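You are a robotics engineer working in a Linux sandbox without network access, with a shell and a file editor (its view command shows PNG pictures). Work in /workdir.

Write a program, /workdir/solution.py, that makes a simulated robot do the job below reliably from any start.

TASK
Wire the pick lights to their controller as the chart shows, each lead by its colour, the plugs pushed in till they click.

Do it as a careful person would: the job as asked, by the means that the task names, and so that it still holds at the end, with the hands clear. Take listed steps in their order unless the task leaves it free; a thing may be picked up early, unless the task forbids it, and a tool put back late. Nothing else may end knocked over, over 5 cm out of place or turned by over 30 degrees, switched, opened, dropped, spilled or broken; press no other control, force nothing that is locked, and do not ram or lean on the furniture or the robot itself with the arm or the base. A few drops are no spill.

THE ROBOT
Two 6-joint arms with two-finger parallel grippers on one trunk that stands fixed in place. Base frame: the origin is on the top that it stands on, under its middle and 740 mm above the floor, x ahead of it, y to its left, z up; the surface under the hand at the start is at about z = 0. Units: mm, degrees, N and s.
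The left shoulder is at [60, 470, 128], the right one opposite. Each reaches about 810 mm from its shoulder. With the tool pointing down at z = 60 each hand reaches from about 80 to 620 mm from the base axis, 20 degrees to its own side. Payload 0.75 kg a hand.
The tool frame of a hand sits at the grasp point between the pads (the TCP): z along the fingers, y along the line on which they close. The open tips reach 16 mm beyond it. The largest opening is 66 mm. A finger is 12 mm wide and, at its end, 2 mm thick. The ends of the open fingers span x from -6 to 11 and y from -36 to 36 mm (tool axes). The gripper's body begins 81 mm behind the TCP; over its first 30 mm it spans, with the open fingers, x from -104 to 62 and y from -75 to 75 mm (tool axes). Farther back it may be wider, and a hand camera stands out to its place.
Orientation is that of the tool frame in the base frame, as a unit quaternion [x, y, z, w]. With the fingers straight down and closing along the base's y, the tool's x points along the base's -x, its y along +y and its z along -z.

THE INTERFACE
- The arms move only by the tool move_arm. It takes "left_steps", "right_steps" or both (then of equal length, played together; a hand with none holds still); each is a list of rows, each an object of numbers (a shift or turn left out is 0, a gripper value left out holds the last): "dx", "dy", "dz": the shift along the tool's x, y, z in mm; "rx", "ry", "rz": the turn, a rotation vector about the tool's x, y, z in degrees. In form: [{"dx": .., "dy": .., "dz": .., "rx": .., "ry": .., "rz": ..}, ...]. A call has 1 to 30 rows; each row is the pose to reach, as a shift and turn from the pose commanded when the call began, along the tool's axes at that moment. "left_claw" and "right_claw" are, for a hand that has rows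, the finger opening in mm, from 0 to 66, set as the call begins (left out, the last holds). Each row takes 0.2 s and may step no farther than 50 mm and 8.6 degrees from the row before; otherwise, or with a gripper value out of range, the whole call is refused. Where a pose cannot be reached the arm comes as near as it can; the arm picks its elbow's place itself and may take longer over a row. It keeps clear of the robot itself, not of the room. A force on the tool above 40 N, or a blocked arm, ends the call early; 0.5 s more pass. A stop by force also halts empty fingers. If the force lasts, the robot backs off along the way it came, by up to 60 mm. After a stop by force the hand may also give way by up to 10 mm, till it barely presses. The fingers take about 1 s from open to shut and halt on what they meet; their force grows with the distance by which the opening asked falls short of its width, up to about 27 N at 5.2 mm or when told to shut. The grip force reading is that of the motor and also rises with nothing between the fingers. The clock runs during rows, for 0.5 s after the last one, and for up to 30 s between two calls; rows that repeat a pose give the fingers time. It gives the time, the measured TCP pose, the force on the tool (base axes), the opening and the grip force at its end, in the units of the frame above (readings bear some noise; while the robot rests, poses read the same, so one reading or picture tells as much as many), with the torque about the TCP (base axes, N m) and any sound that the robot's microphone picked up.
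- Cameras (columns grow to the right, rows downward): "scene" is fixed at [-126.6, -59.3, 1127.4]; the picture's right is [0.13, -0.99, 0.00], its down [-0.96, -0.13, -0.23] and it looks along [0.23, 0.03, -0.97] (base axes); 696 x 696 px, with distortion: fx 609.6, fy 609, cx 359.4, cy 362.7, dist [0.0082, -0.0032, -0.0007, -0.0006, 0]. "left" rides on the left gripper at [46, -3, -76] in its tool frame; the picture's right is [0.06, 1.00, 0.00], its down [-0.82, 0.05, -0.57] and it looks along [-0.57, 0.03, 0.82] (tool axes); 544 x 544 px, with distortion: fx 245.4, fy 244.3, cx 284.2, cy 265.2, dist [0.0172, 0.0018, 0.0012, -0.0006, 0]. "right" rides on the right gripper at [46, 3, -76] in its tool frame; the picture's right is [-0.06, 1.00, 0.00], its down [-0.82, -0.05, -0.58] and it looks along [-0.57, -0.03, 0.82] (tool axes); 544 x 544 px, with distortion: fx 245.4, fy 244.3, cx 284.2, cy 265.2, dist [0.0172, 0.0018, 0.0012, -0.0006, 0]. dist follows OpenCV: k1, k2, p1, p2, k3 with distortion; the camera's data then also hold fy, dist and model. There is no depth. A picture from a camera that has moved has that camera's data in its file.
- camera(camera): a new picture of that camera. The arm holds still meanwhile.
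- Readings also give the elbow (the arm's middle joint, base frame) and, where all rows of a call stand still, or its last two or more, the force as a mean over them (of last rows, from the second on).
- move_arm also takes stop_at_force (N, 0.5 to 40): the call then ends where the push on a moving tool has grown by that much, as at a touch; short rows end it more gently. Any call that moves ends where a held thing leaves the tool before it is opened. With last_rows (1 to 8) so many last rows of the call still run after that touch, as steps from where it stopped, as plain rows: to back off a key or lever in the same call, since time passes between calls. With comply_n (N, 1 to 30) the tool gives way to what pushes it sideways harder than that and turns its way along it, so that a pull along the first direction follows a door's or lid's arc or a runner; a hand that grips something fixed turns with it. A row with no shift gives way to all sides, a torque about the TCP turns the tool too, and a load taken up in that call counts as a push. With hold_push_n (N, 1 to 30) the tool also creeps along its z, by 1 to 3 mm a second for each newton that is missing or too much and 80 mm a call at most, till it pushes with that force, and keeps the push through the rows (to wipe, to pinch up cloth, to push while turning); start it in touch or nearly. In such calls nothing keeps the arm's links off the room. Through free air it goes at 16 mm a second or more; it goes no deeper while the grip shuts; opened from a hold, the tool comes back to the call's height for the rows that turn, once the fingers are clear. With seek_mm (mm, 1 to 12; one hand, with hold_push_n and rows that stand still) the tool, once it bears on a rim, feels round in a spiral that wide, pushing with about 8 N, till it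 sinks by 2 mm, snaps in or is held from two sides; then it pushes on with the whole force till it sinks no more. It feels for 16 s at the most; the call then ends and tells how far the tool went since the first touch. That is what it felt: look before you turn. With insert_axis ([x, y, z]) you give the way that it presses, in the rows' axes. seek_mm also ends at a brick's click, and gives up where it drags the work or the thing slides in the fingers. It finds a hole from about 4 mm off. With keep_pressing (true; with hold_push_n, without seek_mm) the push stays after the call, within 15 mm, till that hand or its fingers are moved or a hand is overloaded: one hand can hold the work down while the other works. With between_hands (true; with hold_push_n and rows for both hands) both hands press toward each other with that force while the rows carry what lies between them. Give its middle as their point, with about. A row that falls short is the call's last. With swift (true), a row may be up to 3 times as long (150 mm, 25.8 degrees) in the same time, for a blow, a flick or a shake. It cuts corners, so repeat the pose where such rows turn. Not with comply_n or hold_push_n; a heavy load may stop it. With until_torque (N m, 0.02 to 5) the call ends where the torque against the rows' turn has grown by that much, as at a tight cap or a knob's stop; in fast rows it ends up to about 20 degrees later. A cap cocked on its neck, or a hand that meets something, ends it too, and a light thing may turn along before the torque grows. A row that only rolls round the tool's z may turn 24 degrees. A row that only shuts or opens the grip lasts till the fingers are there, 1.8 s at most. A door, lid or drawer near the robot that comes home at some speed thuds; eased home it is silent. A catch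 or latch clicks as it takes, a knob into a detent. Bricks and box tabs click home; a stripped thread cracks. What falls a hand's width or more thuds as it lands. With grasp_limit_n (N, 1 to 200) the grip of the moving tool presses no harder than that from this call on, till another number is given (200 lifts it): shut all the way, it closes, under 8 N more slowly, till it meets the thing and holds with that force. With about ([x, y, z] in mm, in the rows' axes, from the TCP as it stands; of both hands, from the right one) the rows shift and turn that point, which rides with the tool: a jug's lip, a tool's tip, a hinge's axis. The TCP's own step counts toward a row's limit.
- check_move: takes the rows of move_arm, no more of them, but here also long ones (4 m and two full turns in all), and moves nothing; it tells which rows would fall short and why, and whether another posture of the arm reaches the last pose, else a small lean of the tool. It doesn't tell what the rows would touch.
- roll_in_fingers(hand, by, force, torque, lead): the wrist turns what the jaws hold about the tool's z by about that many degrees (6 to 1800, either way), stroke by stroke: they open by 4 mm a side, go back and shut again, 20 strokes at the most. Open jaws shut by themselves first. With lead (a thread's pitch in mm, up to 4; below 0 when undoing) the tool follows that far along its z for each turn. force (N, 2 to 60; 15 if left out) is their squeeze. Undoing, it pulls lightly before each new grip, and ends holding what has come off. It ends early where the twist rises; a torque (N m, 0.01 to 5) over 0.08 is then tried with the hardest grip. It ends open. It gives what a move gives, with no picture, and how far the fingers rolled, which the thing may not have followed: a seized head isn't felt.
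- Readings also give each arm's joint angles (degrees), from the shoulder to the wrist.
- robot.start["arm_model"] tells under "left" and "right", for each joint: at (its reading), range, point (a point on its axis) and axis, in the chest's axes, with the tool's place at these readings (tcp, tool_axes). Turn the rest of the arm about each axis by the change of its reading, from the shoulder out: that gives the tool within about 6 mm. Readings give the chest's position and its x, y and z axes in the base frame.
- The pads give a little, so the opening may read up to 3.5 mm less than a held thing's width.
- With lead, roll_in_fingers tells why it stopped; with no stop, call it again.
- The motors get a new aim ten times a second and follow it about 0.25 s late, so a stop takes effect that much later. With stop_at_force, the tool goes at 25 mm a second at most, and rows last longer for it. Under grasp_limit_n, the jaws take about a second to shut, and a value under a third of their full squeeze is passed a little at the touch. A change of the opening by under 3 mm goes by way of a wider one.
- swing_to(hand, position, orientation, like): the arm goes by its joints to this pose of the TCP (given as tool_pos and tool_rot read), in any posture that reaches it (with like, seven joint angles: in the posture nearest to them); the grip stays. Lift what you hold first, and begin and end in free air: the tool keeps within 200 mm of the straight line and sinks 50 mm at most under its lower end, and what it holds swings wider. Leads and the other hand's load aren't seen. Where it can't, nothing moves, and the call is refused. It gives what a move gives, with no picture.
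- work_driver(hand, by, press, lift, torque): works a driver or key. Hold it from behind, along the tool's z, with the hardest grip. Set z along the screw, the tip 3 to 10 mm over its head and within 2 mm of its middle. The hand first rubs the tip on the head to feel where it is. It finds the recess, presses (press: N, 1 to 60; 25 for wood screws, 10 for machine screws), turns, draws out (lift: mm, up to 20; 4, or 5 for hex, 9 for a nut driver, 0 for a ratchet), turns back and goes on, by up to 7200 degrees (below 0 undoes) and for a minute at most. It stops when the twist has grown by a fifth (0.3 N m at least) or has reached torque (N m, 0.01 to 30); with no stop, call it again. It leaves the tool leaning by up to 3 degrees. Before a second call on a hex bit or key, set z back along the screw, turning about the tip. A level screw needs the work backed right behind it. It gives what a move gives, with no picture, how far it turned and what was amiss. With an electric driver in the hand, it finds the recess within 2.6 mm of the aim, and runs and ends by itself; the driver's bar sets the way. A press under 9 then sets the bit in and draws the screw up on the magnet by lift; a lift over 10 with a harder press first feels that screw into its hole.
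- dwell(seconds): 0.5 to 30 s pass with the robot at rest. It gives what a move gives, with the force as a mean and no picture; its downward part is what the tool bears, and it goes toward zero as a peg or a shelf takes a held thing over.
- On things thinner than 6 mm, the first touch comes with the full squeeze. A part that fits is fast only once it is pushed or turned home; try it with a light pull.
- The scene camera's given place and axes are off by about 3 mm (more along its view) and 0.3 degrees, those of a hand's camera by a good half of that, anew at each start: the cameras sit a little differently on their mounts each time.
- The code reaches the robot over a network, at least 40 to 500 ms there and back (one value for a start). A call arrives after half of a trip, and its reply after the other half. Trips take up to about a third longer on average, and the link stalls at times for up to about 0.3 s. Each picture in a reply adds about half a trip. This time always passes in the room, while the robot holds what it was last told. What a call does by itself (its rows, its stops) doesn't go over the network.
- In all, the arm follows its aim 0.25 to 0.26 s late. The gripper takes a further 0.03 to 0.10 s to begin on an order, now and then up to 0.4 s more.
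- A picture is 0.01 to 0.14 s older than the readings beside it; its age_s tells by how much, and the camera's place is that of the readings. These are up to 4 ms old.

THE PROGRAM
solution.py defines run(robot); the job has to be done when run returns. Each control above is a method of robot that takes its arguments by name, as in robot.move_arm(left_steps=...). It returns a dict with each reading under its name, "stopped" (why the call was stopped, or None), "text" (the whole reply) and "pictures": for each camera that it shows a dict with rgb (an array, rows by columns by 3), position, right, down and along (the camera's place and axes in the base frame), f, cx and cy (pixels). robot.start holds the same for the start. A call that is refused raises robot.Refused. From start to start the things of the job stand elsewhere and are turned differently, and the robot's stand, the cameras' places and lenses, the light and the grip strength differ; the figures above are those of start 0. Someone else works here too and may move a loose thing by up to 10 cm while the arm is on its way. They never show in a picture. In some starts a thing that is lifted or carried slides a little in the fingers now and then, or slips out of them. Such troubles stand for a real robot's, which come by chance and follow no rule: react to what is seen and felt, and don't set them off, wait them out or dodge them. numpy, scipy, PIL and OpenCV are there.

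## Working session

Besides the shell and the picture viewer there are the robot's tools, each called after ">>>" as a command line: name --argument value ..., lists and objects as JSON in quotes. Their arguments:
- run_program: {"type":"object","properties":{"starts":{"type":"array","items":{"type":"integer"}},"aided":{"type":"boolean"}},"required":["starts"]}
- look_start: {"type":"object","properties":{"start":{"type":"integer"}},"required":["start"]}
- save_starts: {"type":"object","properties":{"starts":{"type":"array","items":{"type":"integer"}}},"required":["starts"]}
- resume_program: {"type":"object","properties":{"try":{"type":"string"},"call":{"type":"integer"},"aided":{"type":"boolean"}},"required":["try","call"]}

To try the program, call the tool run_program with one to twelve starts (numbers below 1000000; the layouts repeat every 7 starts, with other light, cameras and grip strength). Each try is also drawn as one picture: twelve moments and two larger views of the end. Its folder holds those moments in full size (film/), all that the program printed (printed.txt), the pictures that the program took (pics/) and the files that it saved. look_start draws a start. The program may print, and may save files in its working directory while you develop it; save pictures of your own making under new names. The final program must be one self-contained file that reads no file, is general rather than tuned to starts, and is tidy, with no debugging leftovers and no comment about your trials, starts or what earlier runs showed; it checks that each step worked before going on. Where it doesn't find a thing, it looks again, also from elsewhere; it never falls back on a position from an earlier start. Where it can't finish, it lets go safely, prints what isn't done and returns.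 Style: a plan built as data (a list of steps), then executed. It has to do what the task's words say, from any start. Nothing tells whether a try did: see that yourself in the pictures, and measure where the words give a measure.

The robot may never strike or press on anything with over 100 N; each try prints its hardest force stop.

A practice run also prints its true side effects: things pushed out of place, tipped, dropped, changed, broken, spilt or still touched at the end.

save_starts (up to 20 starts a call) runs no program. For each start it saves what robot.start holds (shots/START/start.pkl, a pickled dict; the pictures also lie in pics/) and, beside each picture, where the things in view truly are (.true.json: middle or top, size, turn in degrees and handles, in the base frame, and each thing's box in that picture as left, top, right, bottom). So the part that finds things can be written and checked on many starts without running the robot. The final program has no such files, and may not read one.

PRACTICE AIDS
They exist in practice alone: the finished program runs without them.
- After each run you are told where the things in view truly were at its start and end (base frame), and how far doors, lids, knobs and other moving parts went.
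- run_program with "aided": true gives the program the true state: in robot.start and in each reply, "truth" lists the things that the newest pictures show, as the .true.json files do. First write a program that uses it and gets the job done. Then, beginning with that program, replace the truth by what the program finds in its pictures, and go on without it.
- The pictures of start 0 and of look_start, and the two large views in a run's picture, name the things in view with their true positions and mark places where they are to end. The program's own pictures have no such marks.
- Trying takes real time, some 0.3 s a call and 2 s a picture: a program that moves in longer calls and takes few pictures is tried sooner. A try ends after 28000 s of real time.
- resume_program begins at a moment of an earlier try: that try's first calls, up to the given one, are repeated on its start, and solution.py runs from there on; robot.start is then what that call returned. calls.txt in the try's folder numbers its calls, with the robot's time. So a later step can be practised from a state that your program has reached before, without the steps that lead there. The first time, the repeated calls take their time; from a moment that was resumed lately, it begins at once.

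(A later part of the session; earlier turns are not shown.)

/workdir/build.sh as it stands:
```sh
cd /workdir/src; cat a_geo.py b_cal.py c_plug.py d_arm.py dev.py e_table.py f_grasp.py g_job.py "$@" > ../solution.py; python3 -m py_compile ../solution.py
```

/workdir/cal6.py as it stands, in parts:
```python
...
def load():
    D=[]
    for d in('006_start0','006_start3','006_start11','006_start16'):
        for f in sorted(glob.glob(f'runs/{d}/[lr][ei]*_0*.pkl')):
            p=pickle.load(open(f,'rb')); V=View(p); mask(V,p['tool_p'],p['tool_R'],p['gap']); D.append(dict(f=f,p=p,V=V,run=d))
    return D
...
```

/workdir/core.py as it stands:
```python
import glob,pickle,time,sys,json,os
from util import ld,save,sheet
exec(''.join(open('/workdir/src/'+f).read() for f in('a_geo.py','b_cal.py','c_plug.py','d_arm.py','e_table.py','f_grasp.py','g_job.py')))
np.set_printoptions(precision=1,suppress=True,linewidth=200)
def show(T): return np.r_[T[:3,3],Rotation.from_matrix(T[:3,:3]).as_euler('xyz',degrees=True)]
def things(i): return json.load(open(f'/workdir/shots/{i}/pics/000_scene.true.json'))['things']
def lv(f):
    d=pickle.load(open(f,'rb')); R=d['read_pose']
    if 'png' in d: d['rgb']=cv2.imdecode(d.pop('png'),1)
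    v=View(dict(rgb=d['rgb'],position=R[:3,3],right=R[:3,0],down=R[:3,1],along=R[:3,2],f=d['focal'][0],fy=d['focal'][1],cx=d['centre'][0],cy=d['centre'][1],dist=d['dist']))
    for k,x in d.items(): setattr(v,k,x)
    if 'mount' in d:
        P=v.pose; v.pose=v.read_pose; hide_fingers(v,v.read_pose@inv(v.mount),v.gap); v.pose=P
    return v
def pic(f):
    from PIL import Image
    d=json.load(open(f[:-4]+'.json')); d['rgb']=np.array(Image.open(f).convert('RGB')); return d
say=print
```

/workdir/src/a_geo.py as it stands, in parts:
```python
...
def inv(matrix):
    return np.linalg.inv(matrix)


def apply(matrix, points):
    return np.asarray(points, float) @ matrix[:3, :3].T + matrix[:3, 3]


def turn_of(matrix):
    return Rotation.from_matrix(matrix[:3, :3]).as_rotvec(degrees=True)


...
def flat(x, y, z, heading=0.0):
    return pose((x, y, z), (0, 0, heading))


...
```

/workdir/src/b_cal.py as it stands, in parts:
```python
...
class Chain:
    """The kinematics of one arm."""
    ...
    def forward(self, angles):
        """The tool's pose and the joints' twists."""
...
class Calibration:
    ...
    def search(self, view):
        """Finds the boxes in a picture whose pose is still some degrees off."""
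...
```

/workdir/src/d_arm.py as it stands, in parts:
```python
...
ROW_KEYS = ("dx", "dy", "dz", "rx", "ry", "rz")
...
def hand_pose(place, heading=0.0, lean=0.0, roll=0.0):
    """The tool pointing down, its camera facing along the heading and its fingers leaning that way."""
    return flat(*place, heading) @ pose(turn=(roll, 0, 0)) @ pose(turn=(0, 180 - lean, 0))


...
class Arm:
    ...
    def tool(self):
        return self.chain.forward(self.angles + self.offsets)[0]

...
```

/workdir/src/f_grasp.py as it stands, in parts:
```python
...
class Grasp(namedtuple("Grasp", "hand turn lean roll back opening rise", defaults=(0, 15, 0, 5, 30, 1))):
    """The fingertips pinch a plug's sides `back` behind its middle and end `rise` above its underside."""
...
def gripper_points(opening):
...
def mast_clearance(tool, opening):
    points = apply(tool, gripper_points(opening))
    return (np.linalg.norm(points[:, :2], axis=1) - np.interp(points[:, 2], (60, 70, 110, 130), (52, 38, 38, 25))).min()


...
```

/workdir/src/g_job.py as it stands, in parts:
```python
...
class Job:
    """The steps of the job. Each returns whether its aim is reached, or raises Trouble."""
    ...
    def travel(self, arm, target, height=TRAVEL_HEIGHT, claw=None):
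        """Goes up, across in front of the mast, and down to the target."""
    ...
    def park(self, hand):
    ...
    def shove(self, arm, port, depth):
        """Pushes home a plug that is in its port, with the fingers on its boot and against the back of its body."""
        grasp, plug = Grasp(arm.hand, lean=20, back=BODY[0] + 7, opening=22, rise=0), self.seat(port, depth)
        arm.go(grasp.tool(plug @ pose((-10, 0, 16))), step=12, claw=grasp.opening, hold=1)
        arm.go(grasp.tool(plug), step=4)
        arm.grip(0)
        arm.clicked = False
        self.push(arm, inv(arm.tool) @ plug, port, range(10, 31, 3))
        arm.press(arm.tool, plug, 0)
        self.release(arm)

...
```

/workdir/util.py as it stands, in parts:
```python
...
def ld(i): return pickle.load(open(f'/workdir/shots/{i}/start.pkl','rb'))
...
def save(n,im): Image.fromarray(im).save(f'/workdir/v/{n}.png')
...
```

>>> run_program --starts '[0,1,2]'

```text
start 0: the program ran to its end; ended at 689 s after 375 calls; force stops 0; side effects: none; picture: runs/009_start0/film.png
truly, at the start (base frame, mm): red lead middle [108.0, -5.0, 3.0]; red plug middle [208.0, -21.0, 7.0], turned -125.0 degrees; red plug middle [156.0, -95.0, 7.0], turned -125.0 degrees; green lead middle [88.0, 129.0, 3.0]; green plug middle [196.0, 131.0, 7.0], turned -125.0 degrees; green plug middle [145.0, 57.0, 7.0], turned -125.0 degrees; blue lead middle [-29.0, 234.0, 3.0]; blue plug middle [69.0, 261.0, 7.0], turned -101.0 degrees; blue plug middle [51.0, 173.0, 7.0], turned -101.0 degrees; yellow lead middle [-12.0, -167.0, 3.0]; yellow plug middle [89.0, -150.0, 7.0], turned -106.0 degrees; yellow plug middle [63.0, -236.0, 7.0], turned -106.0 degrees; clip box middle [180.0, 600.0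, 9.0], turned -95.0 degrees; wiring chart middle [434.0, -16.0, 131.0], turned -87.0 degrees; soap box middle [50.0, 600.0, 9.0], turned -86.0 degrees
truly, at the end (base frame, mm): red lead middle [134.0, 55.0, 18.0]; red plug middle [222.0, 114.0, 33.0], turned -90.0 degrees; red plug middle [222.0, -4.0, 33.0], turned -90.0 degrees; green lead middle [137.0, 204.0, 17.0]; green plug middle [222.0, 274.0, 33.0], turned -90.0 degrees; green plug middle [222.0, 166.0, 33.0], turned -90.0 degrees; blue lead middle [135.0, -118.0, 17.0]; blue plug middle [222.0, -56.0, 33.0], turned -90.0 degrees; blue plug middle [222.0, -174.0, 34.0], turned -90.0 degrees; yellow lead middle [134.0, -280.0, 17.0]; yellow plug middle [222.0, -226.0, 33.0], turned -90.0 degrees; yellow plug middle [222.0, -334.0, 33.0], turned -90.0 degrees; clip box middle [180.0, 600.0, 9.0], turned -95.0 degrees; soap box middle [50.0, 600.0, 9.0], turned -86.0 degrees; teal mailer right inner wall middle [88.0, 706.0, 2.0], turned to 0.0 degrees (shut 90.0, open 0.0)
truly, parts that move: teal mailer right inner wall turns from 90 (shut) to 0 (open) degrees: 0 at the start, 0 to 0 on the way, 0 at the end; teal mailer right back ear turns from 90 (shut) to 0 (open) degrees: 0 at the start, 0 to 0 on the way, 0 at the end
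All four leads are wired as the chart shows; every plug has clicked.
picks 15 touches 9 shoves 0 troubles 5 views 113

start 1: the program ran to its end; ended at 1990 s after 1177 calls; force stops 0; side effects: none; picture: runs/009_start1/film.png
truly, at the start (base frame, mm): red lead middle [113.0, -224.0, 3.0]; red plug middle [207.0, -185.0, 7.0], turned -94.0 degrees; red plug middle [201.0, -275.0, 7.0], turned -94.0 degrees; green lead middle [66.0, 87.0, 3.0]; green plug middle [168.0, 97.0, 7.0], turned -111.0 degrees; green plug middle [135.0, 13.0, 7.0], turned -111.0 degrees; blue lead middle [69.0, 258.0, 3.0]; blue plug middle [170.0, 275.0, 7.0], turned -107.0 degrees; blue plug middle [143.0, 189.0, 7.0], turned -107.0 degrees; yellow lead middle [16.0, -290.0, 4.0]; yellow plug middle [113.0, -257.0, 7.0], turned -97.0 degrees; yellow plug middle [102.0, -346.0, 7.0], turned -97.0 degrees; clip box middle [180.0, 600.0, 9.0], turned -95.0 degrees
truly, at the end (base frame, mm): red lead middle [140.0, -199.0, 15.0]; red plug middle [209.0, -172.0, 7.0], turned -89.0 degrees; red plug middle [169.0, -122.0, 8.0], turned -32.0 degrees; green lead middle [133.0, 220.0, 17.0]; green plug middle [222.0, 274.0, 34.0], turned -90.0 degrees; green plug middle [222.0, 166.0, 33.0], turned -91.0 degrees; blue lead middle [94.0, -58.0, 11.0]; blue plug middle [222.0, -56.0, 34.0], turned -90.0 degrees; blue plug middle [121.0, -117.0, 7.0], turned -89.0 degrees; yellow lead middle [94.0, -243.0, 11.0]; yellow plug middle [222.0, -226.0, 33.0], turned -90.0 degrees; yellow plug middle [107.0, -348.0, 7.0], turned -138.0 degrees; clip box middle [180.0, 600.0, 9.0], turned -95.0 degrees; soap box middle [50.0, 600.0, 9.0], turned -86.0 degrees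; teal mailer right inner wall middle [88.0, 706.0, 2.0], turned to 0.0 degrees (shut 90.0, open 0.0); wiring chart middle [405.0, 75.0, 131.0], turned -86.0 degrees
truly, parts that move: teal mailer right inner wall turns from 90 (shut) to 0 (open) degrees: 0 at the start, 0 to 0 on the way, 0 at the end
Not done: plug the yellow lead into port 9 from the left.
Not done: plug the blue lead into port 7 from the left.
Not done: plug the red lead into port 5 from the left.
Not done: plug the red lead into port 4 from the left.
picks 86 touches 4 shoves 0 troubles 77 views 389

start 2: the program ran to its end; ended at 2249 s after 1426 calls; force stops 0; side effects: none; picture: runs/009_start2/film.png
truly, at the start (base frame, mm): red lead middle [35.0, -101.0, 3.0]; red plug middle [113.0, -36.0, 7.0], turned -77.0 degrees; red plug middle [134.0, -124.0, 7.0], turned -77.0 degrees; green lead middle [96.0, 133.0, 3.0]; green plug middle [197.0, 148.0, 7.0], turned -108.0 degrees; green plug middle [170.0, 62.0, 7.0], turned -108.0 degrees; blue lead middle [84.0, 243.0, 3.0]; blue plug middle [176.0, 286.0, 7.0], turned -91.0 degrees; blue plug middle [175.0, 196.0, 7.0], turned -91.0 degrees; yellow lead middle [40.0, -272.0, 3.0]; yellow plug middle [133.0, -231.0, 7.0], turned -93.0 degrees; yellow plug middle [130.0, -321.0, 7.0], turned -93.0 degrees; wiring chart middle [483.0, -22.0, 131.0], turned -96.0 degrees
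truly, at the end (base frame, mm): red lead middle [104.0, 73.0, 12.0]; red plug middle [222.0, 114.0, 34.0], turned -90.0 degrees; red plug middle [153.0, -11.0, 7.0], turned -105.0 degrees; green lead middle [134.0, 220.0, 17.0]; green plug middle [222.0, 274.0, 33.0], turned -90.0 degrees; green plug middle [222.0, 166.0, 34.0], turned -90.0 degrees; blue lead middle [48.0, -124.0, 4.0]; blue plug middle [144.0, -61.0, 8.0], turned -90.0 degrees; blue plug middle [125.0, -201.0, 7.0], turned -92.0 degrees; yellow lead middle [48.0, -291.0, 3.0]; yellow plug middle [135.0, -232.0, 7.0], turned -83.0 degrees; yellow plug middle [143.0, -334.0, 7.0], turned -88.0 degrees; clip box middle [180.0, 600.0, 9.0], turned -95.0 degrees; soap box middle [50.0, 600.0, 9.0], turned -86.0 degrees; teal mailer right inner wall middle [88.0, 706.0, 2.0], turned to 0.0 degrees (shut 90.0, open 0.0); teal mailer right wall top middle [88.0, 740.0, 2.0], turned to 0.0 degrees (shut 90.0, open 0.0)
truly, parts that move: teal mailer right inner wall turns from 90 (shut) to 0 (open) degrees: 0 at the start, 0 to 0 on the way, 0 at the end; teal mailer right wall top turns from 90 (shut) to 0 (open) degrees: 0 at the start, 0 to 0 on the way, 0 at the end
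Not done: plug the yellow lead into port 9 from the left.
Not done: plug the yellow lead into port 8 from the left.
Not done: plug the blue lead into port 7 from the left.
Not done: plug the blue lead into port 6 from the left.
Not done: plug the red lead into port 5 from the left.
picks 95 touches 5 shoves 0 troubles 51 views 457
```

```bash
cd /workdir; for s in 0 1 2; do echo == $s; grep TROUBLE runs/009_start$s/log.txt | cut -c1-110 | sort | uniq -c; grep -o '!! .*' runs/009_start$s/log.txt | cut -c1-90 | sed 's/[0-9]\+/N/g' | sort | uniq -c; done; grep -E "STEP|pick |hover|near|in hand|touch|TROUBLE|in port|lay down|^left|^right" runs/009_start0/log.txt | sed 's/Grasp(hand=//; s/turn=//; s/lean=//; s/roll=//; s/back=//; s/opening=//; s/rise=//; s/  */ /g' | cut -c1-150 | head -70
```

```text
== 0
      5 TROUBLE the fingers did not close on the blue plug
      8 !! heard: snap
== 1
     17 TROUBLE the fingers did not close on the blue plug
     42 TROUBLE the fingers did not close on the red plug
     18 TROUBLE the fingers did not close on the yellow plug
      4 !! heard: snap
      1 !! right hand out of reach, approached as far as the arm can: row N (row N: the arm woul
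== 2
      1 TROUBLE the blue plug is no longer where it was seen
     15 TROUBLE the fingers did not close on the blue plug
      1 TROUBLE the fingers did not close on the red plug
     34 TROUBLE the fingers did not close on the yellow plug
      3 !! heard: snap
      1 !! right hand out of reach, approached as far as the arm can: row N (row N: the arm woul
      5 !! right hand out of reach, approached as far as the arm can: row N (row N: the arm would 
STEP park the left hand
STEP park the right hand
STEP find the chart and the boxes
STEP measure the boxes with the right hand
right 7 [ 0.6 0.5 0.2 -4.2 0.4 -0.5 -1.1 -0.2 -1.5 -0.3 -0.3 -0.2] [ 237.9 -34.8 -0.1 -0.7 330.2 170.1 -0. -170.2 -330.5]
STEP measure the boxes with the left hand
left 7 [ 0.4 0. -0. 0.2 -1.8 -0.4 2. 0.8 -4. -0.1 0.1 0. ] [ 236.7 -32.9 0. -0.5 329.9 170. 0. -170.2 -330.6]
STEP make room for the yellow lead
STEP plug the yellow lead into port 9 from the left
 pick yellow [ 60.5 -238.5 6.5 0. 0. -20. ] 'right', 0, 15, 0, 5, 30, 1)
87 r travel<pick [ 56. -237. 61.] err [-2.2 0.6 0.6 0. -0.4 -0.2] F [-1. 0. 2.] gap 44.0
 hover [ 61.9 -236.8 6.2 3.3 -4.1 -16.3] 0.84
90 r pick [ 46. -233. 32.] err [ 1.8 0.6 0.3 -0.5 0.1 0. ] F [ 0. -1. 2.] gap 29.9
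 near [ 60.9 -236.5 7.8 0.3 -0.7 -17. ] 0.78 'right', 0, 15, 0, 5, 30, 1)
92 r pick [ 56. -235. 20.] err [ 1.5 0.6 0.4 0.3 -0.1 -0.1] F [0. 1. 3.] gap 29.9
94 r pick [ 57. -235. 20.] err [ 0. 0. 0. -0. -0. 0.] F [0. 0. 4.] gap 14.9
96 r pick [ 52. -233. 48.] err [-1.3 1.9 1.4 0.2 0. -0.1] F [-0. 0. -5.] gap 14.9
 in hand [-0.8 0.7 0.6 0.3 2.5 0. ] tips [-2.4 -0.7 -5.2] 0.52
 in hand [ 0.6 0.4 0.3 -0.4 -0.4 -0.1] tips [-3. -1.1 -5.5] 0.66
 touch 8 (0, 0) [0. 0.] [ 0.2 1.5 -0.9]
 in port 8 [11.9 -0.2 0.7] 0.84 clicked
STEP plug the yellow lead into port 8 from the left
 pick yellow [ 99.5 -160.5 6.8 0. 0. 60. ] 'right', 0, 15, 0, 5, 30, 1)
132 r travel<pick [ 97. -165. 61.] err [-1.8 0.3 -1.1 -0.1 -0. 0.4] F [0. 0. 3.] gap 43.8
 hover [ 97.3 -158.2 6.6 -0.9 -7.4 64.1] 0.71
134 r pick [ 90. -173. 32.] err [ 1.9 0.2 0.7 -0.1 -0.2 -0.7] F [-0. -0. 3.] gap 30.1
 near [ 97.3 -158.3 7. -1.4 -3.5 63.7] 0.76 'right', 0, 15, 0, 5, 30, 1)
137 r pick [ 95. -163. 19.] err [ 0.6 1. 0.5 0.3 0.2 -0.2] F [0. 2. 2.] gap 30.1
139 r pick [ 97. -162. 19.] err [ 0. 0. 0. 0. -0. -0.] F [ 0. -1. 3.] gap 14.8
140 r pick [ 94. -167. 47.] err [ 0.9 0.9 1.1 0.2 -0.2 0. ] F [-0. 0. -5.] gap 14.8
 in hand [-0.7 0.4 1.6 -0.8 1.3 0.7] tips [-2.4 -0.3 -5.7] 0.70
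 in hand [ 0.5 0.5 -0.1 0.3 0.7 0.3] tips [-2.8 -0.7 -5.7] 0.73
 touch 7 (0, 0) [0. 0.] [1.4 0.7 0. ]
 in port 7 [11.9 -0.8 1.4] 0.88 clicked
STEP make room for the green lead
STEP plug the green lead into port 2 from the left
 pick green [200. 129. 6.9 0. 0. -30. ] 'left', 0, 15, 0, 5, 30, 1)
178 l travel<pick [195. 132. 61.] err [-3.8 -0.8 -0. 0.1 0.5 0.1] F [0. 1. 2.] gap 44.0
 hover [199.5 128.7 5.6 -0.3 -0.4 -35.8] 0.79
180 l pick [187. 138. 32.] err [ 1. -0.3 0.7 0.1 -0.4 -0.5] F [ 0. -0. 2.] gap 30.3
 near [199. 128.9 6.5 0.3 -0. -35.7] 0.72 'left', 0, 15, 0, 5, 30, 1)
183 l pick [195. 132. 19.] err [ 0.5 0.2 -0.2 -0.3 -0.1 0.1] F [ 0. -1. 4.] gap 30.3
185 l pick [197. 134. 18.] err [ 0. 0. 0. -0. 0. -0.] F [-0. 3. 5.] gap 15.1
186 l pick [192. 137. 46.] err [-0. -1.6 1.9 -0.2 0.1 0.2] F [ 0. 0. -4.] gap 15.0
 in hand [ 0.5 0. 0.6 -0. 2.1 0.5] tips [-4.4 0. -5.3] 0.61
 in hand [-1. -0.5 0.4 0.6 0.1 0.1] tips [-3.4 0.5 -5.8] 0.62
 touch 1 (0, 0) [0. 0.] [-0.2 -2.2 -0.5]
 in hand [-0.9 0.8 0.5 -0.6 0. -0.2] tips [-2.5 -0.3 -6.3] 0.66
 touch 1 (0, 0) [1.5 0.3] [0.7 0.1 0.2]
 in port 1 [13.1 0.1 0.2] 0.77 clicked
STEP plug the green lead into port 3 from the left
 pick green [153.5 60. 6.8 0. 0. -70. ] 'left', 0, 15, 0, 5, 30, 1)
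228 l travel<pick [152. 65. 61.] err [ 0.2 2.7 -0.1 0.3 0.3 0. ] F [-0. -1. 2.] gap 43.7
 hover [152.2 64. 7.9 0.3 3.5 -67. ] 0.82
230 l pick [147. 77. 35.] err [-1.7 -1. -0.2 0.2 -0. -0.1] F [ 2. -0. 3.] gap 29.9
 near [152.3 63.3 6.8 -0.7 0.2 -67.1] 0.83 'left', 0, 15, 0, 5, 30, 1)
233 l pick [150. 68. 19.] err [-0.7 -1.5 0.3 -0.2 -0. 0.2] F [ 0. -1. 2.] gap 29.9
236 l pick [150. 67. 19.] err [ 0. 0. 0. -0. -0. 0.] F [0. 0. 4.] gap 14.6
237 l pick [148. 73. 47.] err [-0.5 -1.4 0.8 0.1 0.1 0.3] F [-0. 0. -4.] gap 14.6
 in hand [-0.9 0.2 0.9 0.6 2.1 0.5] tips [-3. -0.2 -5.2] 0.75
 in hand [ 0.6 -0.6 -0.7 -0.9 -1.5 -0.5] tips [-3.8 0.4 -4.4] 0.66
 touch 2 (0, 0) [0. 0.] [ 0.6 -1.3 -1.2]
 in port 2 [12.4 -0.1 0.4] 0.70 clicked
STEP make room for the red lead
STEP plug the red lead into port 4 from the left
 pick red [212. -21. 6.8 0. 0. -30. ] 'left', 0, 15, 0, 5, 30, 1)
280 l travel<pick [207. -18. 61.] err [-0. 2.4 -8.2 1.5 -0.5 -0.2] F [-0. -1. 2.] gap 43.5
 hover [209.1 -22.8 7.4 0.4 0.2 -35.8] 0.82
283 l pick [197. -14. 34.] err [ 3. 2. -4.7 0.6 -0.1 0.3] F [ 2. -9. -1.] gap 30.0
 near [209.2 -22.8 7.2 0.5 0.2 -35.4] 0.69 'left', 0, 15, 0, 5, 30, 1)
```

```bash
cd /workdir; cat > lg.sh <<'E'
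sed 's/Grasp(hand=//; s/turn=//; s/lean=//; s/roll=//; s/back=//; s/opening=//; s/rise=//; s/  */ /g; s/\[ /[/g; s/ \]/]/g; s/\. / /g; s/\.\]/]/g' | cut -c1-${1:-170}
E
for s in 0 1 2; do echo == $s; grep -B8 -m1 TROUBLE runs/009_start$s/log.txt | sh lg.sh;  grep -B1 "did not close" runs/009_start$s/log.txt | grep -o "gap .*" | tr '\n' ' ' | sed 's/gap //g'; echo; done; grep -h -o '!! right hand out.*' runs/009_start2/log.txt | head -3
```

```text
== 0
 view 75
 plug blue [77 39 90] 1.00
 hover [79.6 37.8 6.6 0.6 -0.2 84.2] 0.68
457 l pick [85 8 36] err [-0.5 0.5 1.9 0.4 0.2 0.1] F [-1 6 1] gap 20.1
 view 76
 near [79.7 37.7 6.8 0.7 -0.1 84.1] 0.52 'left', 0, 15, 30, 19, 20, 1)
460 l pick [86 18 22] err [0.4 2.5 0.2 0.3 0.7 0.3] F [1 -5 8] gap 19.0
462 l pick [92 18 27] err [0 0 0 -0 -0 0] F [1 -1 10] gap 0.2
TROUBLE the fingers did not close on the blue plug
0.2 15.2 3.3 0.0 0.0 
== 1
 view 39
 plug yellow [105.5 -349.5 -50] 0.99
 hover [105.2 -347.2 2.4 1.9 -0.1 -47.1] 0.68
160 r pick [94 -336 29] err [-2.4 -3.5 43.5 -5 2 -0.3] F [2 -0 3] gap 29.8
 view 40
 near [104.6 -346.6 3.8 -1.9 -8.3 -48] 0.64 'right', 0, 15, 0, 5, 30, 1)
164 r pick [101 -343 16] err [-2.9 -4.9 46.7 -5.3 1.8 -0.5] F [-0 -0 2] gap 29.8
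166 r pick [98 -348 62] err [0 0 0 -0 -0 0] F [0 0 0] gap 0.3
TROUBLE the fingers did not close on the yellow plug
0.3 0.1 0.3 0.0 0.0 0.0 0.0 0.0 0.0 0.0 0.0 0.0 0.0 0.1 0.0 0.0 0.1 0.2 0.1 0.0 0.1 0.2 0.0 0.2 0.0 0.0 0.0 0.2 0.0 0.0 0.1 0.0 0.1 0.0 0.1 0.2 0.2 0.0 0.0 0.0 0.0 0.1 0.0 0.1 0.0 0.0 0.0 0.0 0.0 0.0 0.0 0.1 0.0 0.0 0.2 0.2 0.0 0.0 0.0 0.0 0.0 0.1 0.0 0.0 0.2 0.0 0.0 0.0 0.0 0.0 0.3 0.0 0.2 0.0 0.0 0.0 0.2 
== 2
 plug yellow [143 -336 0] 1.00
 plug yellow [134 -237 0] 0.96
 hover [141.9 -335.7 5.6 -2.5 -1.6 1.5] 0.71
128 r pick [129 -335 31] err [6.9 -1.1 19.1 -7.3 1.5 0] F [1 4 0] gap 29.7 !! right hand out of reach, approached as far as the arm can: row 4 (row 4: the arm would meet 
 view 31
 near [141.6 -335.5 6.5 -1.1 -1.8 1.7] 0.67 'right', 0, 6, 0, 5, 30, 1)
131 r pick [139 -336 18] err [6.3 -1.6 20.8 -3.9 0.1 -0.4] F [-1 0 3] gap 29.7
134 r pick [145 -338 37] err [0 0 0 -0 -0 0] F [0 -1 1] gap 0.0
TROUBLE the fingers did not close on the yellow plug
0.0 0.0 0.0 0.0 0.0 0.0 0.1 0.0 0.2 0.1 0.0 0.0 0.0 0.2 0.1 0.0 0.1 0.0 0.0 0.1 0.0 0.0 0.0 0.0 0.0 0.1 0.0 0.2 0.1 0.1 0.0 0.1 0.0 0.0 0.1 0.0 0.0 0.0 0.0 0.1 0.0 0.0 0.0 0.0 0.1 0.0 0.1 0.2 0.0 0.1 
!! right hand out of reach, approached as far as the arm can: row 5 (row 5: the arm would meet the robot's body; short by 4.0 mm and 0.0 degrees)
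!! right hand out of reach, approached as far as the arm can: row 4 (row 4: the arm would meet the robot's body; short by 4.0 mm and 1.0 degrees)
!! right hand out of reach, approached as far as the arm can: row 3 (row 3: the arm would meet the robot's body; short by 8.0 mm and 4.0 degrees)
```

```bash
cd /workdir; n=$(grep -n -m1 TROUBLE runs/009_start1/log.txt | cut -d: -f1); sed -n "$((n-22)),$((n+22))p" runs/009_start1/log.txt | grep -v -E "view|plug y" | sh lg.sh; echo; grep -E "^[0-9]+ r " runs/009_start1/log.txt | awk 'NR%45==0' | sh lg.sh | head -14; python3 - <<'E'
import pickle,numpy as np
np.set_printoptions(precision=1,suppress=True,linewidth=200)
L=pickle.load(open('runs/009_start1/log.pkl','rb'))
for e in L:
    if e['hand']=='right' and 140<e['t']<185: print(e['t'],e['tag'],e['angles'],e['lead'])
E
```

```text
145 r release [214 -226 46] err [0 0 0 -0 -0 -0] F [1 1 -1] gap 25.9
146 r release [214 -226 71] err [0.8 0.6 0.7 0.2 -0.1 0.5] F [-1 1 -4] gap 25.9
148 r travel<depth_in [199 -226 70] err [0.5 -2.8 -1.5 -0.2 0.1 -0.1] F [0 1 2] gap 39.6
 in port 7 [12.3 0 0.8] 0.91 clicked
STEP plug the yellow lead into port 9 from the left
151 r travel<look_at_table [135 -175 205] err [-0.5 -0.1 -0.2 -0.4 -0.2 -0] F [0 -4 -2] gap 65.8
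153 r look_at_table [135 -175 205] err [2.2 0.2 -0.7 0.4 -0.2 0.1] F [-2 -4 -3] gap 65.8
 pick yellow [104 -348 5.8 0 0 -50] 'right', 0, 15, 0, 5, 30, 1)
157 r travel<pick [101 -344 60] err [-2.2 -0.1 40.8 -8.1 2.6 -0.2] F [1 4 1] gap 43.5 !! right hand out of reach, approached as far as the arm can: row 14 (row 14: the ar
 hover [105.2 -347.2 2.4 1.9 -0.1 -47.1] 0.68
160 r pick [94 -336 29] err [-2.4 -3.5 43.5 -5 2 -0.3] F [2 -0 3] gap 29.8
 near [104.6 -346.6 3.8 -1.9 -8.3 -48] 0.64 'right', 0, 15, 0, 5, 30, 1)
164 r pick [101 -343 16] err [-2.9 -4.9 46.7 -5.3 1.8 -0.5] F [-0 -0 2] gap 29.8
166 r pick [98 -348 62] err [0 0 0 -0 -0 0] F [0 0 0] gap 0.3
TROUBLE the fingers did not close on the yellow plug
168 r release [98 -348 62] err [0 0 0 0 0 -0] F [0 3 -0] gap 25.9
170 r release [98 -348 87] err [-1.3 3.8 47.3 -7 2.8 -0.2] F [1 -1 -3] gap 25.9
174 r travel<look_at_table [135 -175 205] err [2.8 13.8 29.6 -5.3 2.1 -0.4] F [-1 -5 -2] gap 66.0
175 r look_at_table [135 -175 205] err [3.8 12.2 29.6 -5.1 2.2 -0.2] F [0 -0 2] gap 66.0
 pick yellow [104 -348 5.8 0 0 -50] 'right', 0, 15, 0, 5, 30, 1)
180 r travel<pick [101 -344 60] err [-2.1 -1.4 45.9 -8.5 3 -0.2] F [0 4 0] gap 44.3
 hover [104.7 -347.2 2.2 0.8 -1.1 -47.9] 0.64
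182 r pick [94 -336 28] err [-2.9 -3.2 46.2 -5.1 1.8 -0.1] F [0 0 3] gap 29.9
 near [103.7 -345.9 4.8 -0.2 -14.9 -47.4] 0.55 'right', 0, 15, 0, 5, 30, 1)
186 r pick [100 -342 17] err [-2.7 -4.7 46.1 -5.2 1.7 -0.5] F [-1 0 3] gap 29.9
189 r pick [98 -347 63] err [0 0 0 0 -0 -0] F [-1 1 1] gap 0.1
TROUBLE the fingers did not close on the yellow plug
191 r release [98 -347 63] err [0 0 0 0 0 -0] F [1 4 1] gap 26.1
192 r release [98 -347 88] err [-0.2 5.2 48.5 -6.8 2.5 -0.1] F [-0 -2 -2] gap 26.1

137 r insert [203 -227 45] err [-1.4 0.5 0.6 0.2 0 -0.2] F [-1 -3 0] gap 14.9
254 r pick [101 -343 16] err [-3.1 -4.6 46.9 -5 1.8 -0.7] F [-1 -0 3] gap 29.9
508 r travel<look_at_table [135 -175 205] err [3.3 14.2 30.7 -4.7 1.8 -0.1] F [-1 2 -3] gap 66.0
629 r pick [160 -132 46] err [0 0 0 0 0 -0] F [-0 0 2] gap 0.0
740 r travel<pick [202 -171 60] err [-2.8 -2.1 29.6 -5.1 2.2 -0.4] F [-1 0 2] gap 44.1
846 r release [197 -179 71] err [-1.6 1.2 30.1 -4.9 2 -0.1] F [1 1 -3] gap 25.9
972 r pick [162 -130 21] err [-4.4 -5.7 27.8 -5.2 2.1 -0.6] F [0 -0 3] gap 30.1
1115 r travel<pick [105 -96 60] err [-2.9 -1.8 28.1 -5.4 2 -0.4] F [-0 1 2] gap 44.1
1274 r pick [101 -342 16] err [-4.9 -3.8 49.5 -5 1.9 -0.5] F [-1 0 2] gap 29.7
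1406 r look_at_table [135 -175 205] err [2.7 11.1 33.3 -4.9 1.8 -0.7] F [0 -0 2] gap 65.8
1530 r release [109 -123 45] err [0 0 0 -0 0 -0] F [0 -1 2] gap 25.8
1638 r travel<pick [201 -172 60] err [-4.2 -1.7 31.8 -5.1 2 -0.5] F [0 1 2] gap 44.0
1746 r release [197 -178 74] err [-2.3 1.6 33 -4.8 2.2 -0.6] F [1 1 -4] gap 25.9
1864 r pick [165 -125 18] err [-3.1 -5.8 29.5 -5.2 2 -0.6] F [-0 1 2] gap 30.0
140.1 push [ 67.6  -4.7 134.9 -19.   45.5  78.9] [-2.4  0.9 -0.7 -1.1 -0.3  0.4]
141.3 push [ 66.9  -4.5 134.6 -19.1  45.4  79. ] [-2.4  0.8 -0.6 -1.2 -0.2  0.2]
142.6 insert [ 66.8  -4.4 134.6 -19.1  45.3  78.8] [ 0.1 -0.   0.  -0.   0.   0.2]
144.6 release [ 66.8  -4.4 134.6 -19.1  45.3  78.8] [ 0.1 -0.   0.  -0.   0.   0.2]
145.7 release [ 66.7  -7.9 132.3 -17.5  50.5  75.9] [ 0.2 -0.5 -0.5  0.2  0.2  0.1]
148.4 travel<depth_in [ 69.8  -8.4 133.5 -18.2  51.5  80.1] [ 0.4  0.6  0.3 -0.2 -0.2  0.3]
151.4 travel<look_at_table [ 83.6 -10.7 107.3 -12.3  82.8  84.5] [ 0.2  0.5 -0.5  0.2  0.2  0.1]
153.0 look_at_table [ 66.3  -6.4 103.3  13.6  89.1  64.6] [-0.2  0.6 -0.6  0.2  0.2 -0.2]
157.3 travel<pick [ 85.7 -24.7 142.   -8.6  82.  136.9] [  0.9   1.7   7.8  -1.9 -13.6   3.7]
160.1 pick [ 88.7 -23.2 146.5  -9.   73.  138.7] [  1.6   4.8   7.2  -3.3 -15.6   5.6]
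163.8 pick [ 86.6 -23.  148.6  -9.6  70.9 138.2] [  0.8   6.2   7.2  -3.6 -17.4   5.7]
166.0 pick [ 86.8 -23.  148.9  -9.7  70.5 138.8] [  0.5   6.3   6.9  -3.5 -17.    5.1]
168.2 release [ 86.7 -22.9 148.9  -9.8  70.5 138.6] [  0.7   6.2   6.9  -3.5 -17.1   5.3]
169.6 release [ 84.9 -24.7 136.   -7.6  91.8 132.9] [  0.9   0.    8.1  -1.1 -13.    3.1]
173.5 travel<look_at_table [ 82.3  -5.   95.5 -10.6  93.7  81.3] [  0.9  -5.3  11.5  -1.3 -11.5   2.8]
175.4 look_at_table [ 66.8  -0.9  91.9  13.9 100.4  68.3] [ -0.4  -4.9  11.8  -0.1 -11.2  -3.4]
179.7 travel<pick [ 85.2 -25.2 141.3  -8.3  83.6 136.1] [  1.4   2.1   8.5  -2.2 -15.2   4.5]
182.4 pick [ 89.  -23.1 146.   -8.9  73.7 139.5] [  1.2   5.1   7.5  -3.2 -16.4   5.4]
```

```bash
cd /workdir; cat > vs.py <<'E'
from core import *
run=sys.argv[1]; ims=[]; S=float(os.environ.get('S',0.7))
for n in sys.argv[2:]:
    if n[0]=='m': im=cv2.imread(f'runs/{run}/map{int(n[1:]):03d}.png')[...,::-1]; im=cv2.resize(im,(int(544*S),int(544*S*im.shape[0]/im.shape[1]))); im=np.vstack([im,np.zeros((int(544*S)-im.shape[0],im.shape[1],3),np.uint8)])
    else: im=cv2.resize(lv(f'runs/{run}/v{int(n):03d}.pkl').rgb[::-1,::-1],(int(544*S),)*2,interpolation=cv2.INTER_AREA if S<1 else 2)
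    im=im.copy(); cv2.putText(im,n,(5,20),0,0.7,(255,255,0),2); ims.append(im)
c=min(len(ims),int(os.environ.get('C',4)))
while len(ims)%c: ims.append(ims[0]*0)
save('s',np.vstack([np.hstack(ims[i:i+c]) for i in range(0,len(ims),c)]))
E
n=$(grep -n "STEP make room for the blue" runs/009_start0/log.txt | cut -d: -f1); tail -n +$n runs/009_start0/log.txt | grep -E "^STEP|^  pick |^   near|TROUBLE|lay down|view" | sh lg.sh | awk '/view/{printf "%s",$0;next}{print}' | head -40; python3 vs.py 009_start0 61 65 66 74 75 76 79 80
```

```text
STEP make room for the blue lead
STEP plug the blue lead into port 7 from the left
 view 61 view 62 pick blue [53 172.5 6.8 0 0 -10] 'left', 0, 15, 0, 5, 30, 1)
 view 63 view 64 near [53.5 171 7 -0.6 0.4 -11.9] 0.69 'left', 0, 15, 0, 5, 30, 1)
 view 65 lay down [140 -100 6.8 0 0 0]
 view 66 view 67 pick blue [138.5 -100.5 6.8 0 0 -10] 'right', 0, 15, 0, 5, 30, 1)
 view 68 view 69 near [140.3 -99.1 6.4 0.8 -0.8 -6] 0.74 'right', 0, 15, 0, 5, 30, 1)
 view 70 view 71 view 72STEP plug the blue lead into port 6 from the left
 view 73 view 74 pick blue [78.5 40.5 6.9 0 0 90] 'left', 0, 15, 30, 5, 30, 1)
 view 75 view 76 near [79.7 37.7 6.8 0.7 -0.1 84.1] 0.52 'left', 0, 15, 30, 19, 20, 1)
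TROUBLE the fingers did not close on the blue plug
 view 77 view 78 pick blue [78.5 34.5 6.9 0 0 90] 'left', 0, 25, 20, 5, 30, 1)
 view 79 view 80 near [79.6 37.9 6.3 10 0.3 86.4] 0.45 'left', 0, 25, 20, 19, 20, 1)
TROUBLE the fingers did not close on the blue plug
 view 81 view 82 pick blue [80 34.5 6.9 0 0 90] 'right', 0, 25, 20, 5, 30, 1)
 view 83 view 84 near [79.4 35.7 7.9 8.2 -2.6 87.8] 0.50 'right', 0, 25, 20, 19, 20, 1)
TROUBLE the fingers did not close on the blue plug
 view 85 view 86 pick blue [81.5 42 6.9 0 0 90] 'right', 0, 25, 20, 5, 30, 1)
 view 87 view 88 near [81.4 38.9 10.3 -13.5 -1 86.6] 0.53 'right', 0, 25, 20, 19, 20, 1)
TROUBLE the fingers did not close on the blue plug
 view 89 view 90 pick blue [78.5 40.5 6.9 0 0 90] 'left', 0, -5, 20, 5, 30, 1)
 view 91 view 92 near [78.6 42.6 6.3 20.8 -5.4 87.4] 0.43 'left', 0, 15, 30, 19, 20, 1)
TROUBLE the fingers did not close on the blue plug
 view 93 view 94 pick blue [75.5 40.5 6.9 0 0 90] 'left', 0, -5, 20, 5, 30, 1)
 view 95 view 96 near [75.4 44.1 5.3 9.5 0.7 90.1] 0.46 'left', 0, -5, 20, 5, 23, 1)
 view 97 lay down [120 -70 6.9 0 0 0]
 view 98 view 99 pick blue [125 -70.5 6.9 0 0 20] 'right', 0, 15, 0, 5, 30, 1)
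 view 100 view 101 near [124.6 -71.2 7.8 -0.7 1.3 16.4] 0.84 'right', 0, 15, 0, 5, 30, 1)
 view 102 view 103 view 104STEP plug the yellow lead into port 9 from the left
 view 105STEP plug the yellow lead into port 8 from the left
 view 106STEP plug the blue lead into port 7 from the left
 view 107STEP plug the blue lead into port 6 from the left
 view 108STEP plug the red lead into port 5 from the left
 view 109STEP plug the red lead into port 4 from the left
 view 110STEP plug the green lead into port 3 from the left
 view 111STEP plug the green lead into port 2 from the left
 view 112STEP park the left hand
STEP park the right hand
```

View /workdir/v/s.png

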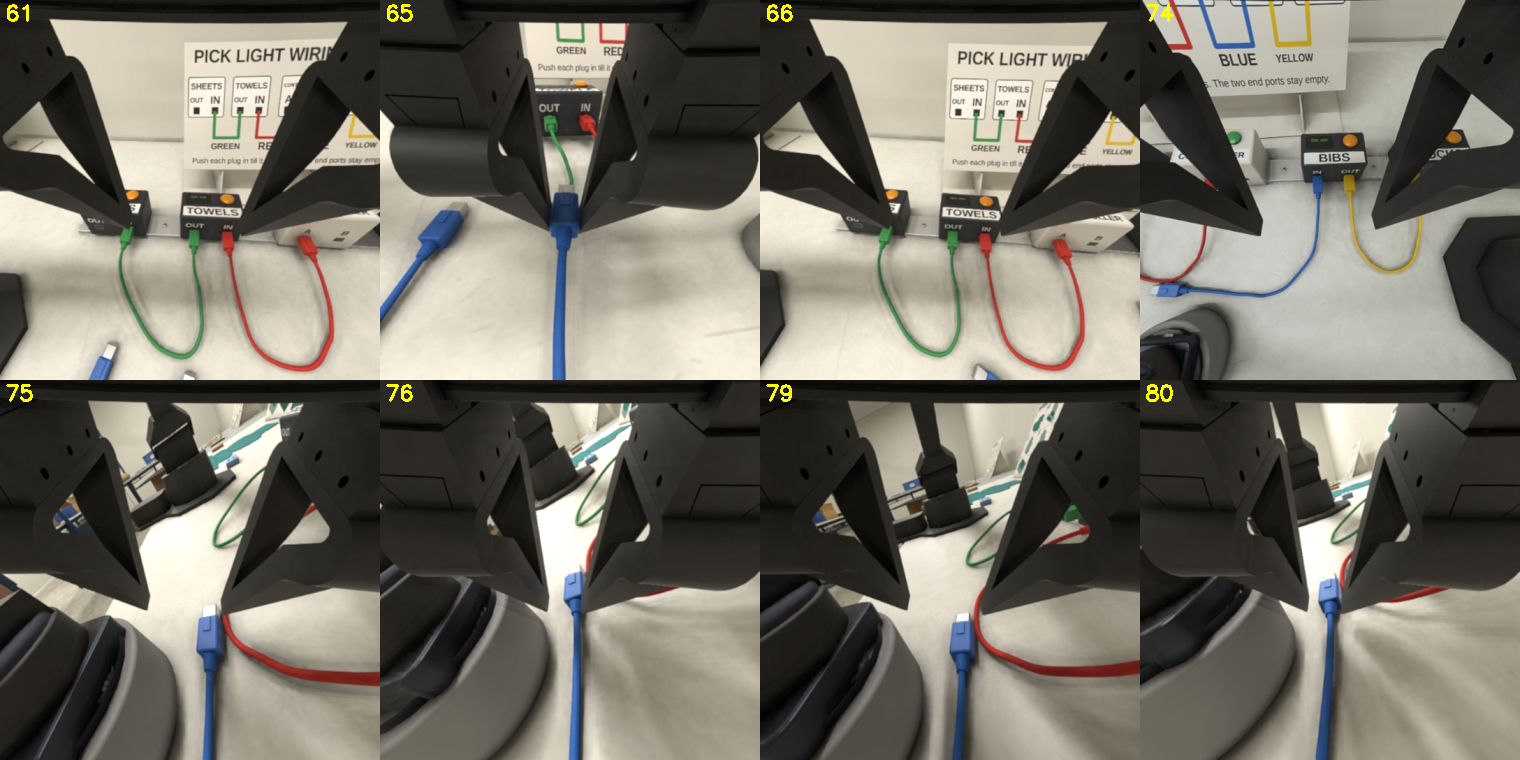

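```bash
cd /workdir; cat > src/exp3.py <<'E'
def run(robot):
    job=Job(robot); job.park('left'); job.park('right'); res=[]
    for hand,home,grid in (('right',(170,-280,130),itertools.product((40,90,130,170),(-375,-345,-315,-285,-250),(0,42),((0,15,0),(-45,15,0),(45,15,0),(0,15,-20),(0,-10,0)))),
                           ('left',(170,120,130),itertools.product((20,70,100,130),(0,40,80,130),(0,),((0,15,0),(-45,15,0),(80,15,0),(0,-10,0))))):
        a=job.arms[hand]; job.travel(a,hand_pose(home)); origin=inv(a.chain.forward(a.angles+a.lead)[0])
        for x,y,z,(h,l,r) in grid:
            T=Grasp(hand,0,l,r).tool(flat(x,y,6.5+z,h))
            if np.hypot(x,y)<70: continue
            row=origin@T
            try: t=robot.check_move(**{hand+'_steps':[dict(zip(ROW_KEYS,map(float,np.r_[row[:3,3],turn_of(row)])))]}); txt=t['text']
            except robot.Refused as e: txt='REF '+str(e)
            res.append((hand,x,y,z,h,l,r,T,txt))
    pickle.dump(res,open('res.pkl','wb')); print(len(res)); print({k:v for k,v in t.items()})
E
sh build.sh exp3.py
```

```text
(no output)
```

>>> run_program --starts '[1]'

```text
start 1: the program ran to its end; ended at 32 s after 261 calls; force stops 0; side effects: none; picture: runs/010_start1/film.png
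truly, at the start (base frame, mm): red lead middle [113.0, -224.0, 3.0]; red plug middle [207.0, -185.0, 7.0], turned -94.0 degrees; red plug middle [201.0, -275.0, 7.0], turned -94.0 degrees; green lead middle [66.0, 87.0, 3.0]; green plug middle [168.0, 97.0, 7.0], turned -111.0 degrees; green plug middle [135.0, 13.0, 7.0], turned -111.0 degrees; blue lead middle [69.0, 258.0, 3.0]; blue plug middle [170.0, 275.0, 7.0], turned -107.0 degrees; blue plug middle [143.0, 189.0, 7.0], turned -107.0 degrees; yellow lead middle [16.0, -290.0, 4.0]; yellow plug middle [113.0, -257.0, 7.0], turned -97.0 degrees; yellow plug middle [102.0, -346.0, 7.0], turned -97.0 degrees; clip box middle [180.0, 600.0, 9.0], turned -95.0 degrees
truly, at the end (base frame, mm): red lead middle [113.0, -224.0, 3.0]; red plug middle [207.0, -185.0, 7.0], turned -94.0 degrees; red plug middle [201.0, -275.0, 7.0], turned -94.0 degrees; green lead middle [66.0, 87.0, 3.0]; green plug middle [168.0, 97.0, 7.0], turned -111.0 degrees; green plug middle [135.0, 13.0, 7.0], turned -111.0 degrees; blue lead middle [69.0, 258.0, 3.0]; blue plug middle [170.0, 275.0, 7.0], turned -107.0 degrees; blue plug middle [143.0, 189.0, 7.0], turned -107.0 degrees; yellow lead middle [16.0, -290.0, 4.0]; yellow plug middle [113.0, -257.0, 7.0], turned -97.0 degrees; yellow plug middle [102.0, -346.0, 7.0], turned -97.0 degrees; wiring chart middle [405.0, 75.0, 131.0], turned -86.0 degrees
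truly, parts that move: teal mailer right inner wall turns from 90 (shut) to 0 (open) degrees: 0 at the start, 0 to 0 on the way, 0 at the end
256
{'stopped': None, 'text': 'every row is in reach', 'every row is in reach': '', 'pictures': {}}
```

```bash
cd /workdir; cat > t10.py <<'E'
from core import *
import re,collections
R=pickle.load(open('runs/010_start1/res.pkl','rb'))
print(collections.Counter(re.sub(r'[\d.]+','N',r[-1])[:260] for r in R).most_common(6))
ch=Chain(ld(1),'right'); T=collections.defaultdict(list)
for hand,x,y,z,h,l,r,P,txt in R:
    m=re.search(r'short by ([\d.]+) mm',txt); c='.' if 'every row' in txt else (m.group(1)[:-2] if m else '?')
    if hand=='left': c+='/%d'%mast_clearance(P,66)
    T[hand,z,h,l,r].append((x,y,c))
for k,v in T.items():
    print(k,' | '.join(' '.join(c for x,y,c in v if x==X) for X in sorted({x for x,_,_ in v})))
E
python3 t10.py
```

```text
[('every row is in reach', 154), ("right hand would fall short: row N (row N: the arm would meet the robot's body; short by N mm and N degrees; no clear posture reaches the last pose from here)", 57), ("right hand would fall short: row N (row N: the arm would meet the robot's body; short by N mm and N degrees; no clear posture reaches the last pose from here; it does with the tool turned by [-N, N, -N] degrees about the base axes)", 16), ("right hand would fall short: row N (row N: the arm would meet the robot's body; short by N mm and N degrees; no clear posture reaches the last pose from here; it does with the tool turned by [-N, N, N] degrees about the base axes)", 7), ("left hand would fall short: row N (row N: the arm would meet the robot's body; short by N mm and N degrees; no clear posture reaches the last pose from here)", 7), ("left hand would fall short: row N (row N: the arm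 would meet the robot's body; short by N mm and N degrees; no clear posture reaches the last pose from here; it does with the tool turned by [-N, N, -N] degrees about the base axes)", 6)]
('right', 0, 0, 15, 0) 98 79 56 . . | 81 55 32 . . | 66 45 4 . . | 52 32 . . .
('right', 0, -45, 15, 0) 94 69 . . . | 73 43 . . . | 57 32 . . . | 43 9 . . .
('right', 0, 45, 15, 0) 104 78 54 . . | 79 56 35 . . | 58 37 8 . . | 22 11 . . .
('right', 0, 0, 15, -20) 85 62 . . . | 68 32 . . . | 52 20 . . . | 32 . . . .
('right', 0, 0, -10, 0) 95 70 46 . . | 77 52 10 . . | 60 38 . . . | 35 . . . .
('right', 42, 0, 15, 0) 77 57 22 . . | 58 30 8 . . | 44 21 . . . | 26 4 . . .
('right', 42, -45, 15, 0) 73 48 . . . | 52 21 . . . | 38 10 . . . | 21 . . . .
('right', 42, 45, 15, 0) 79 45 18 . . | 55 30 . . . | 31 5 . . . | . . . . .
('right', 42, 0, 15, -20) 69 44 . . . | 50 14 . . . | 33 5 . . . | 8 . . . .
('right', 42, 0, -10, 0) 73 52 17 . . | 55 28 . . . | 41 16 . . . | 11 . . . .
('left', 0, 0, 15, 0) 48/-14 ./23 | 38/-27 13/-29 4/-25 ./19 | 13/-34 ./-19 ./2 ./32 | ./-11 ./-6 ./25 ./52
('left', 0, -45, 15, 0) 30/-4 ./39 | 46/-48 28/-17 ./-6 ./37 | 7/-25 5/-10 ./18 ./50 | ./-1 ./8 ./38 ./71
('left', 0, 80, 15, 0) 36/-26 4/-9 | 45/-22 23/-42 ./-9 ./5 | 10/-4 4/-21 ./0 ./30 | ./22 ./8 ./20 ./57
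('left', 0, 0, -10, 0) 31/-32 ./17 | ./-24 ./-15 ./12 ./38 | ./5 ./8 ./34 ./61 | ./35 ./37 ./55 ./87
```

```bash
cd /workdir; cat > t10.py <<'E'
from core import *
import re
R=[r for r in pickle.load(open('runs/010_start1/res.pkl','rb')) if r[0]=='right']
ok=np.array(['every row' in r[-1] for r in R])
for name,P in (('all',gripper_points(66)),('nomotor',np.array([p for p in gripper_points(66) if p[0]>-100])),('tcp',np.array([[0,0,-80.]])),('tcp120',np.array([[0,0,-120.]])),('tcp200',np.array([[0,0,-200.]]))):
    d=np.array([np.linalg.norm(apply(r[7],P)[:,:2]-(60,-470),axis=1).min() for r in R])
    print(name,'fail max',np.sort(d[~ok])[-6:],'ok min',np.sort(d[ok])[:6])
E
python3 t10.py; grep -E "plug blue" runs/009_start0/log.txt | sed -n '8,20p' | tr -s ' ' | tr '\n' ';'
```

```text
all fail max [84.8 87.8 87.8 90.4 90.4 91.2] ok min [41.4 62.6 67.2 67.4 80.2 80.7]
nomotor fail max [87.8 90.4 90.4 91.2 95.5 95.5] ok min [41.4 62.6 67.2 67.4 80.2 81. ]
tcp fail max [161.7 163.1 163.1 163.7 163.7 170.2] ok min [119.4 137.1 140.6 146.1 161.1 161.6]
tcp120 fail max [170.4 172.7 173.6 173.6 179.4 179.4] ok min [109.1 129.4 130.3 136.7 154.4 154.4]
tcp200 fail max [197.1 197.1 198.6 198.6 211.3 211.3] ok min [ 88.6 109.6 115.1 118.4 134.2 134.2]
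 plug blue [ 53. 172.5 -10. ] 0.92; plug blue [ 71. 261. -10.] 0.92; plug blue [ 53. 172.5 -10. ] 0.92; plug blue [ 72.5 261. -10. ] 0.93; plug blue [ 53. 172.5 -10. ] 0.92; plug blue [ 75.5 259.5 -10. ] 0.99; plug blue [ 57.5 171. -10. ] 0.98; plug blue [ 75.5 259.5 -10. ] 0.99; plug blue [ 57.5 171. -10. ] 0.98; plug blue [ 138.5 -100.5 -10. ] 0.99; plug blue [ 69.5 111. 60. ] 0.94; plug blue [ 144.5 -100.5 -10. ] 0.97; plug blue [ 69.5 111. 60. ] 0.94;
```

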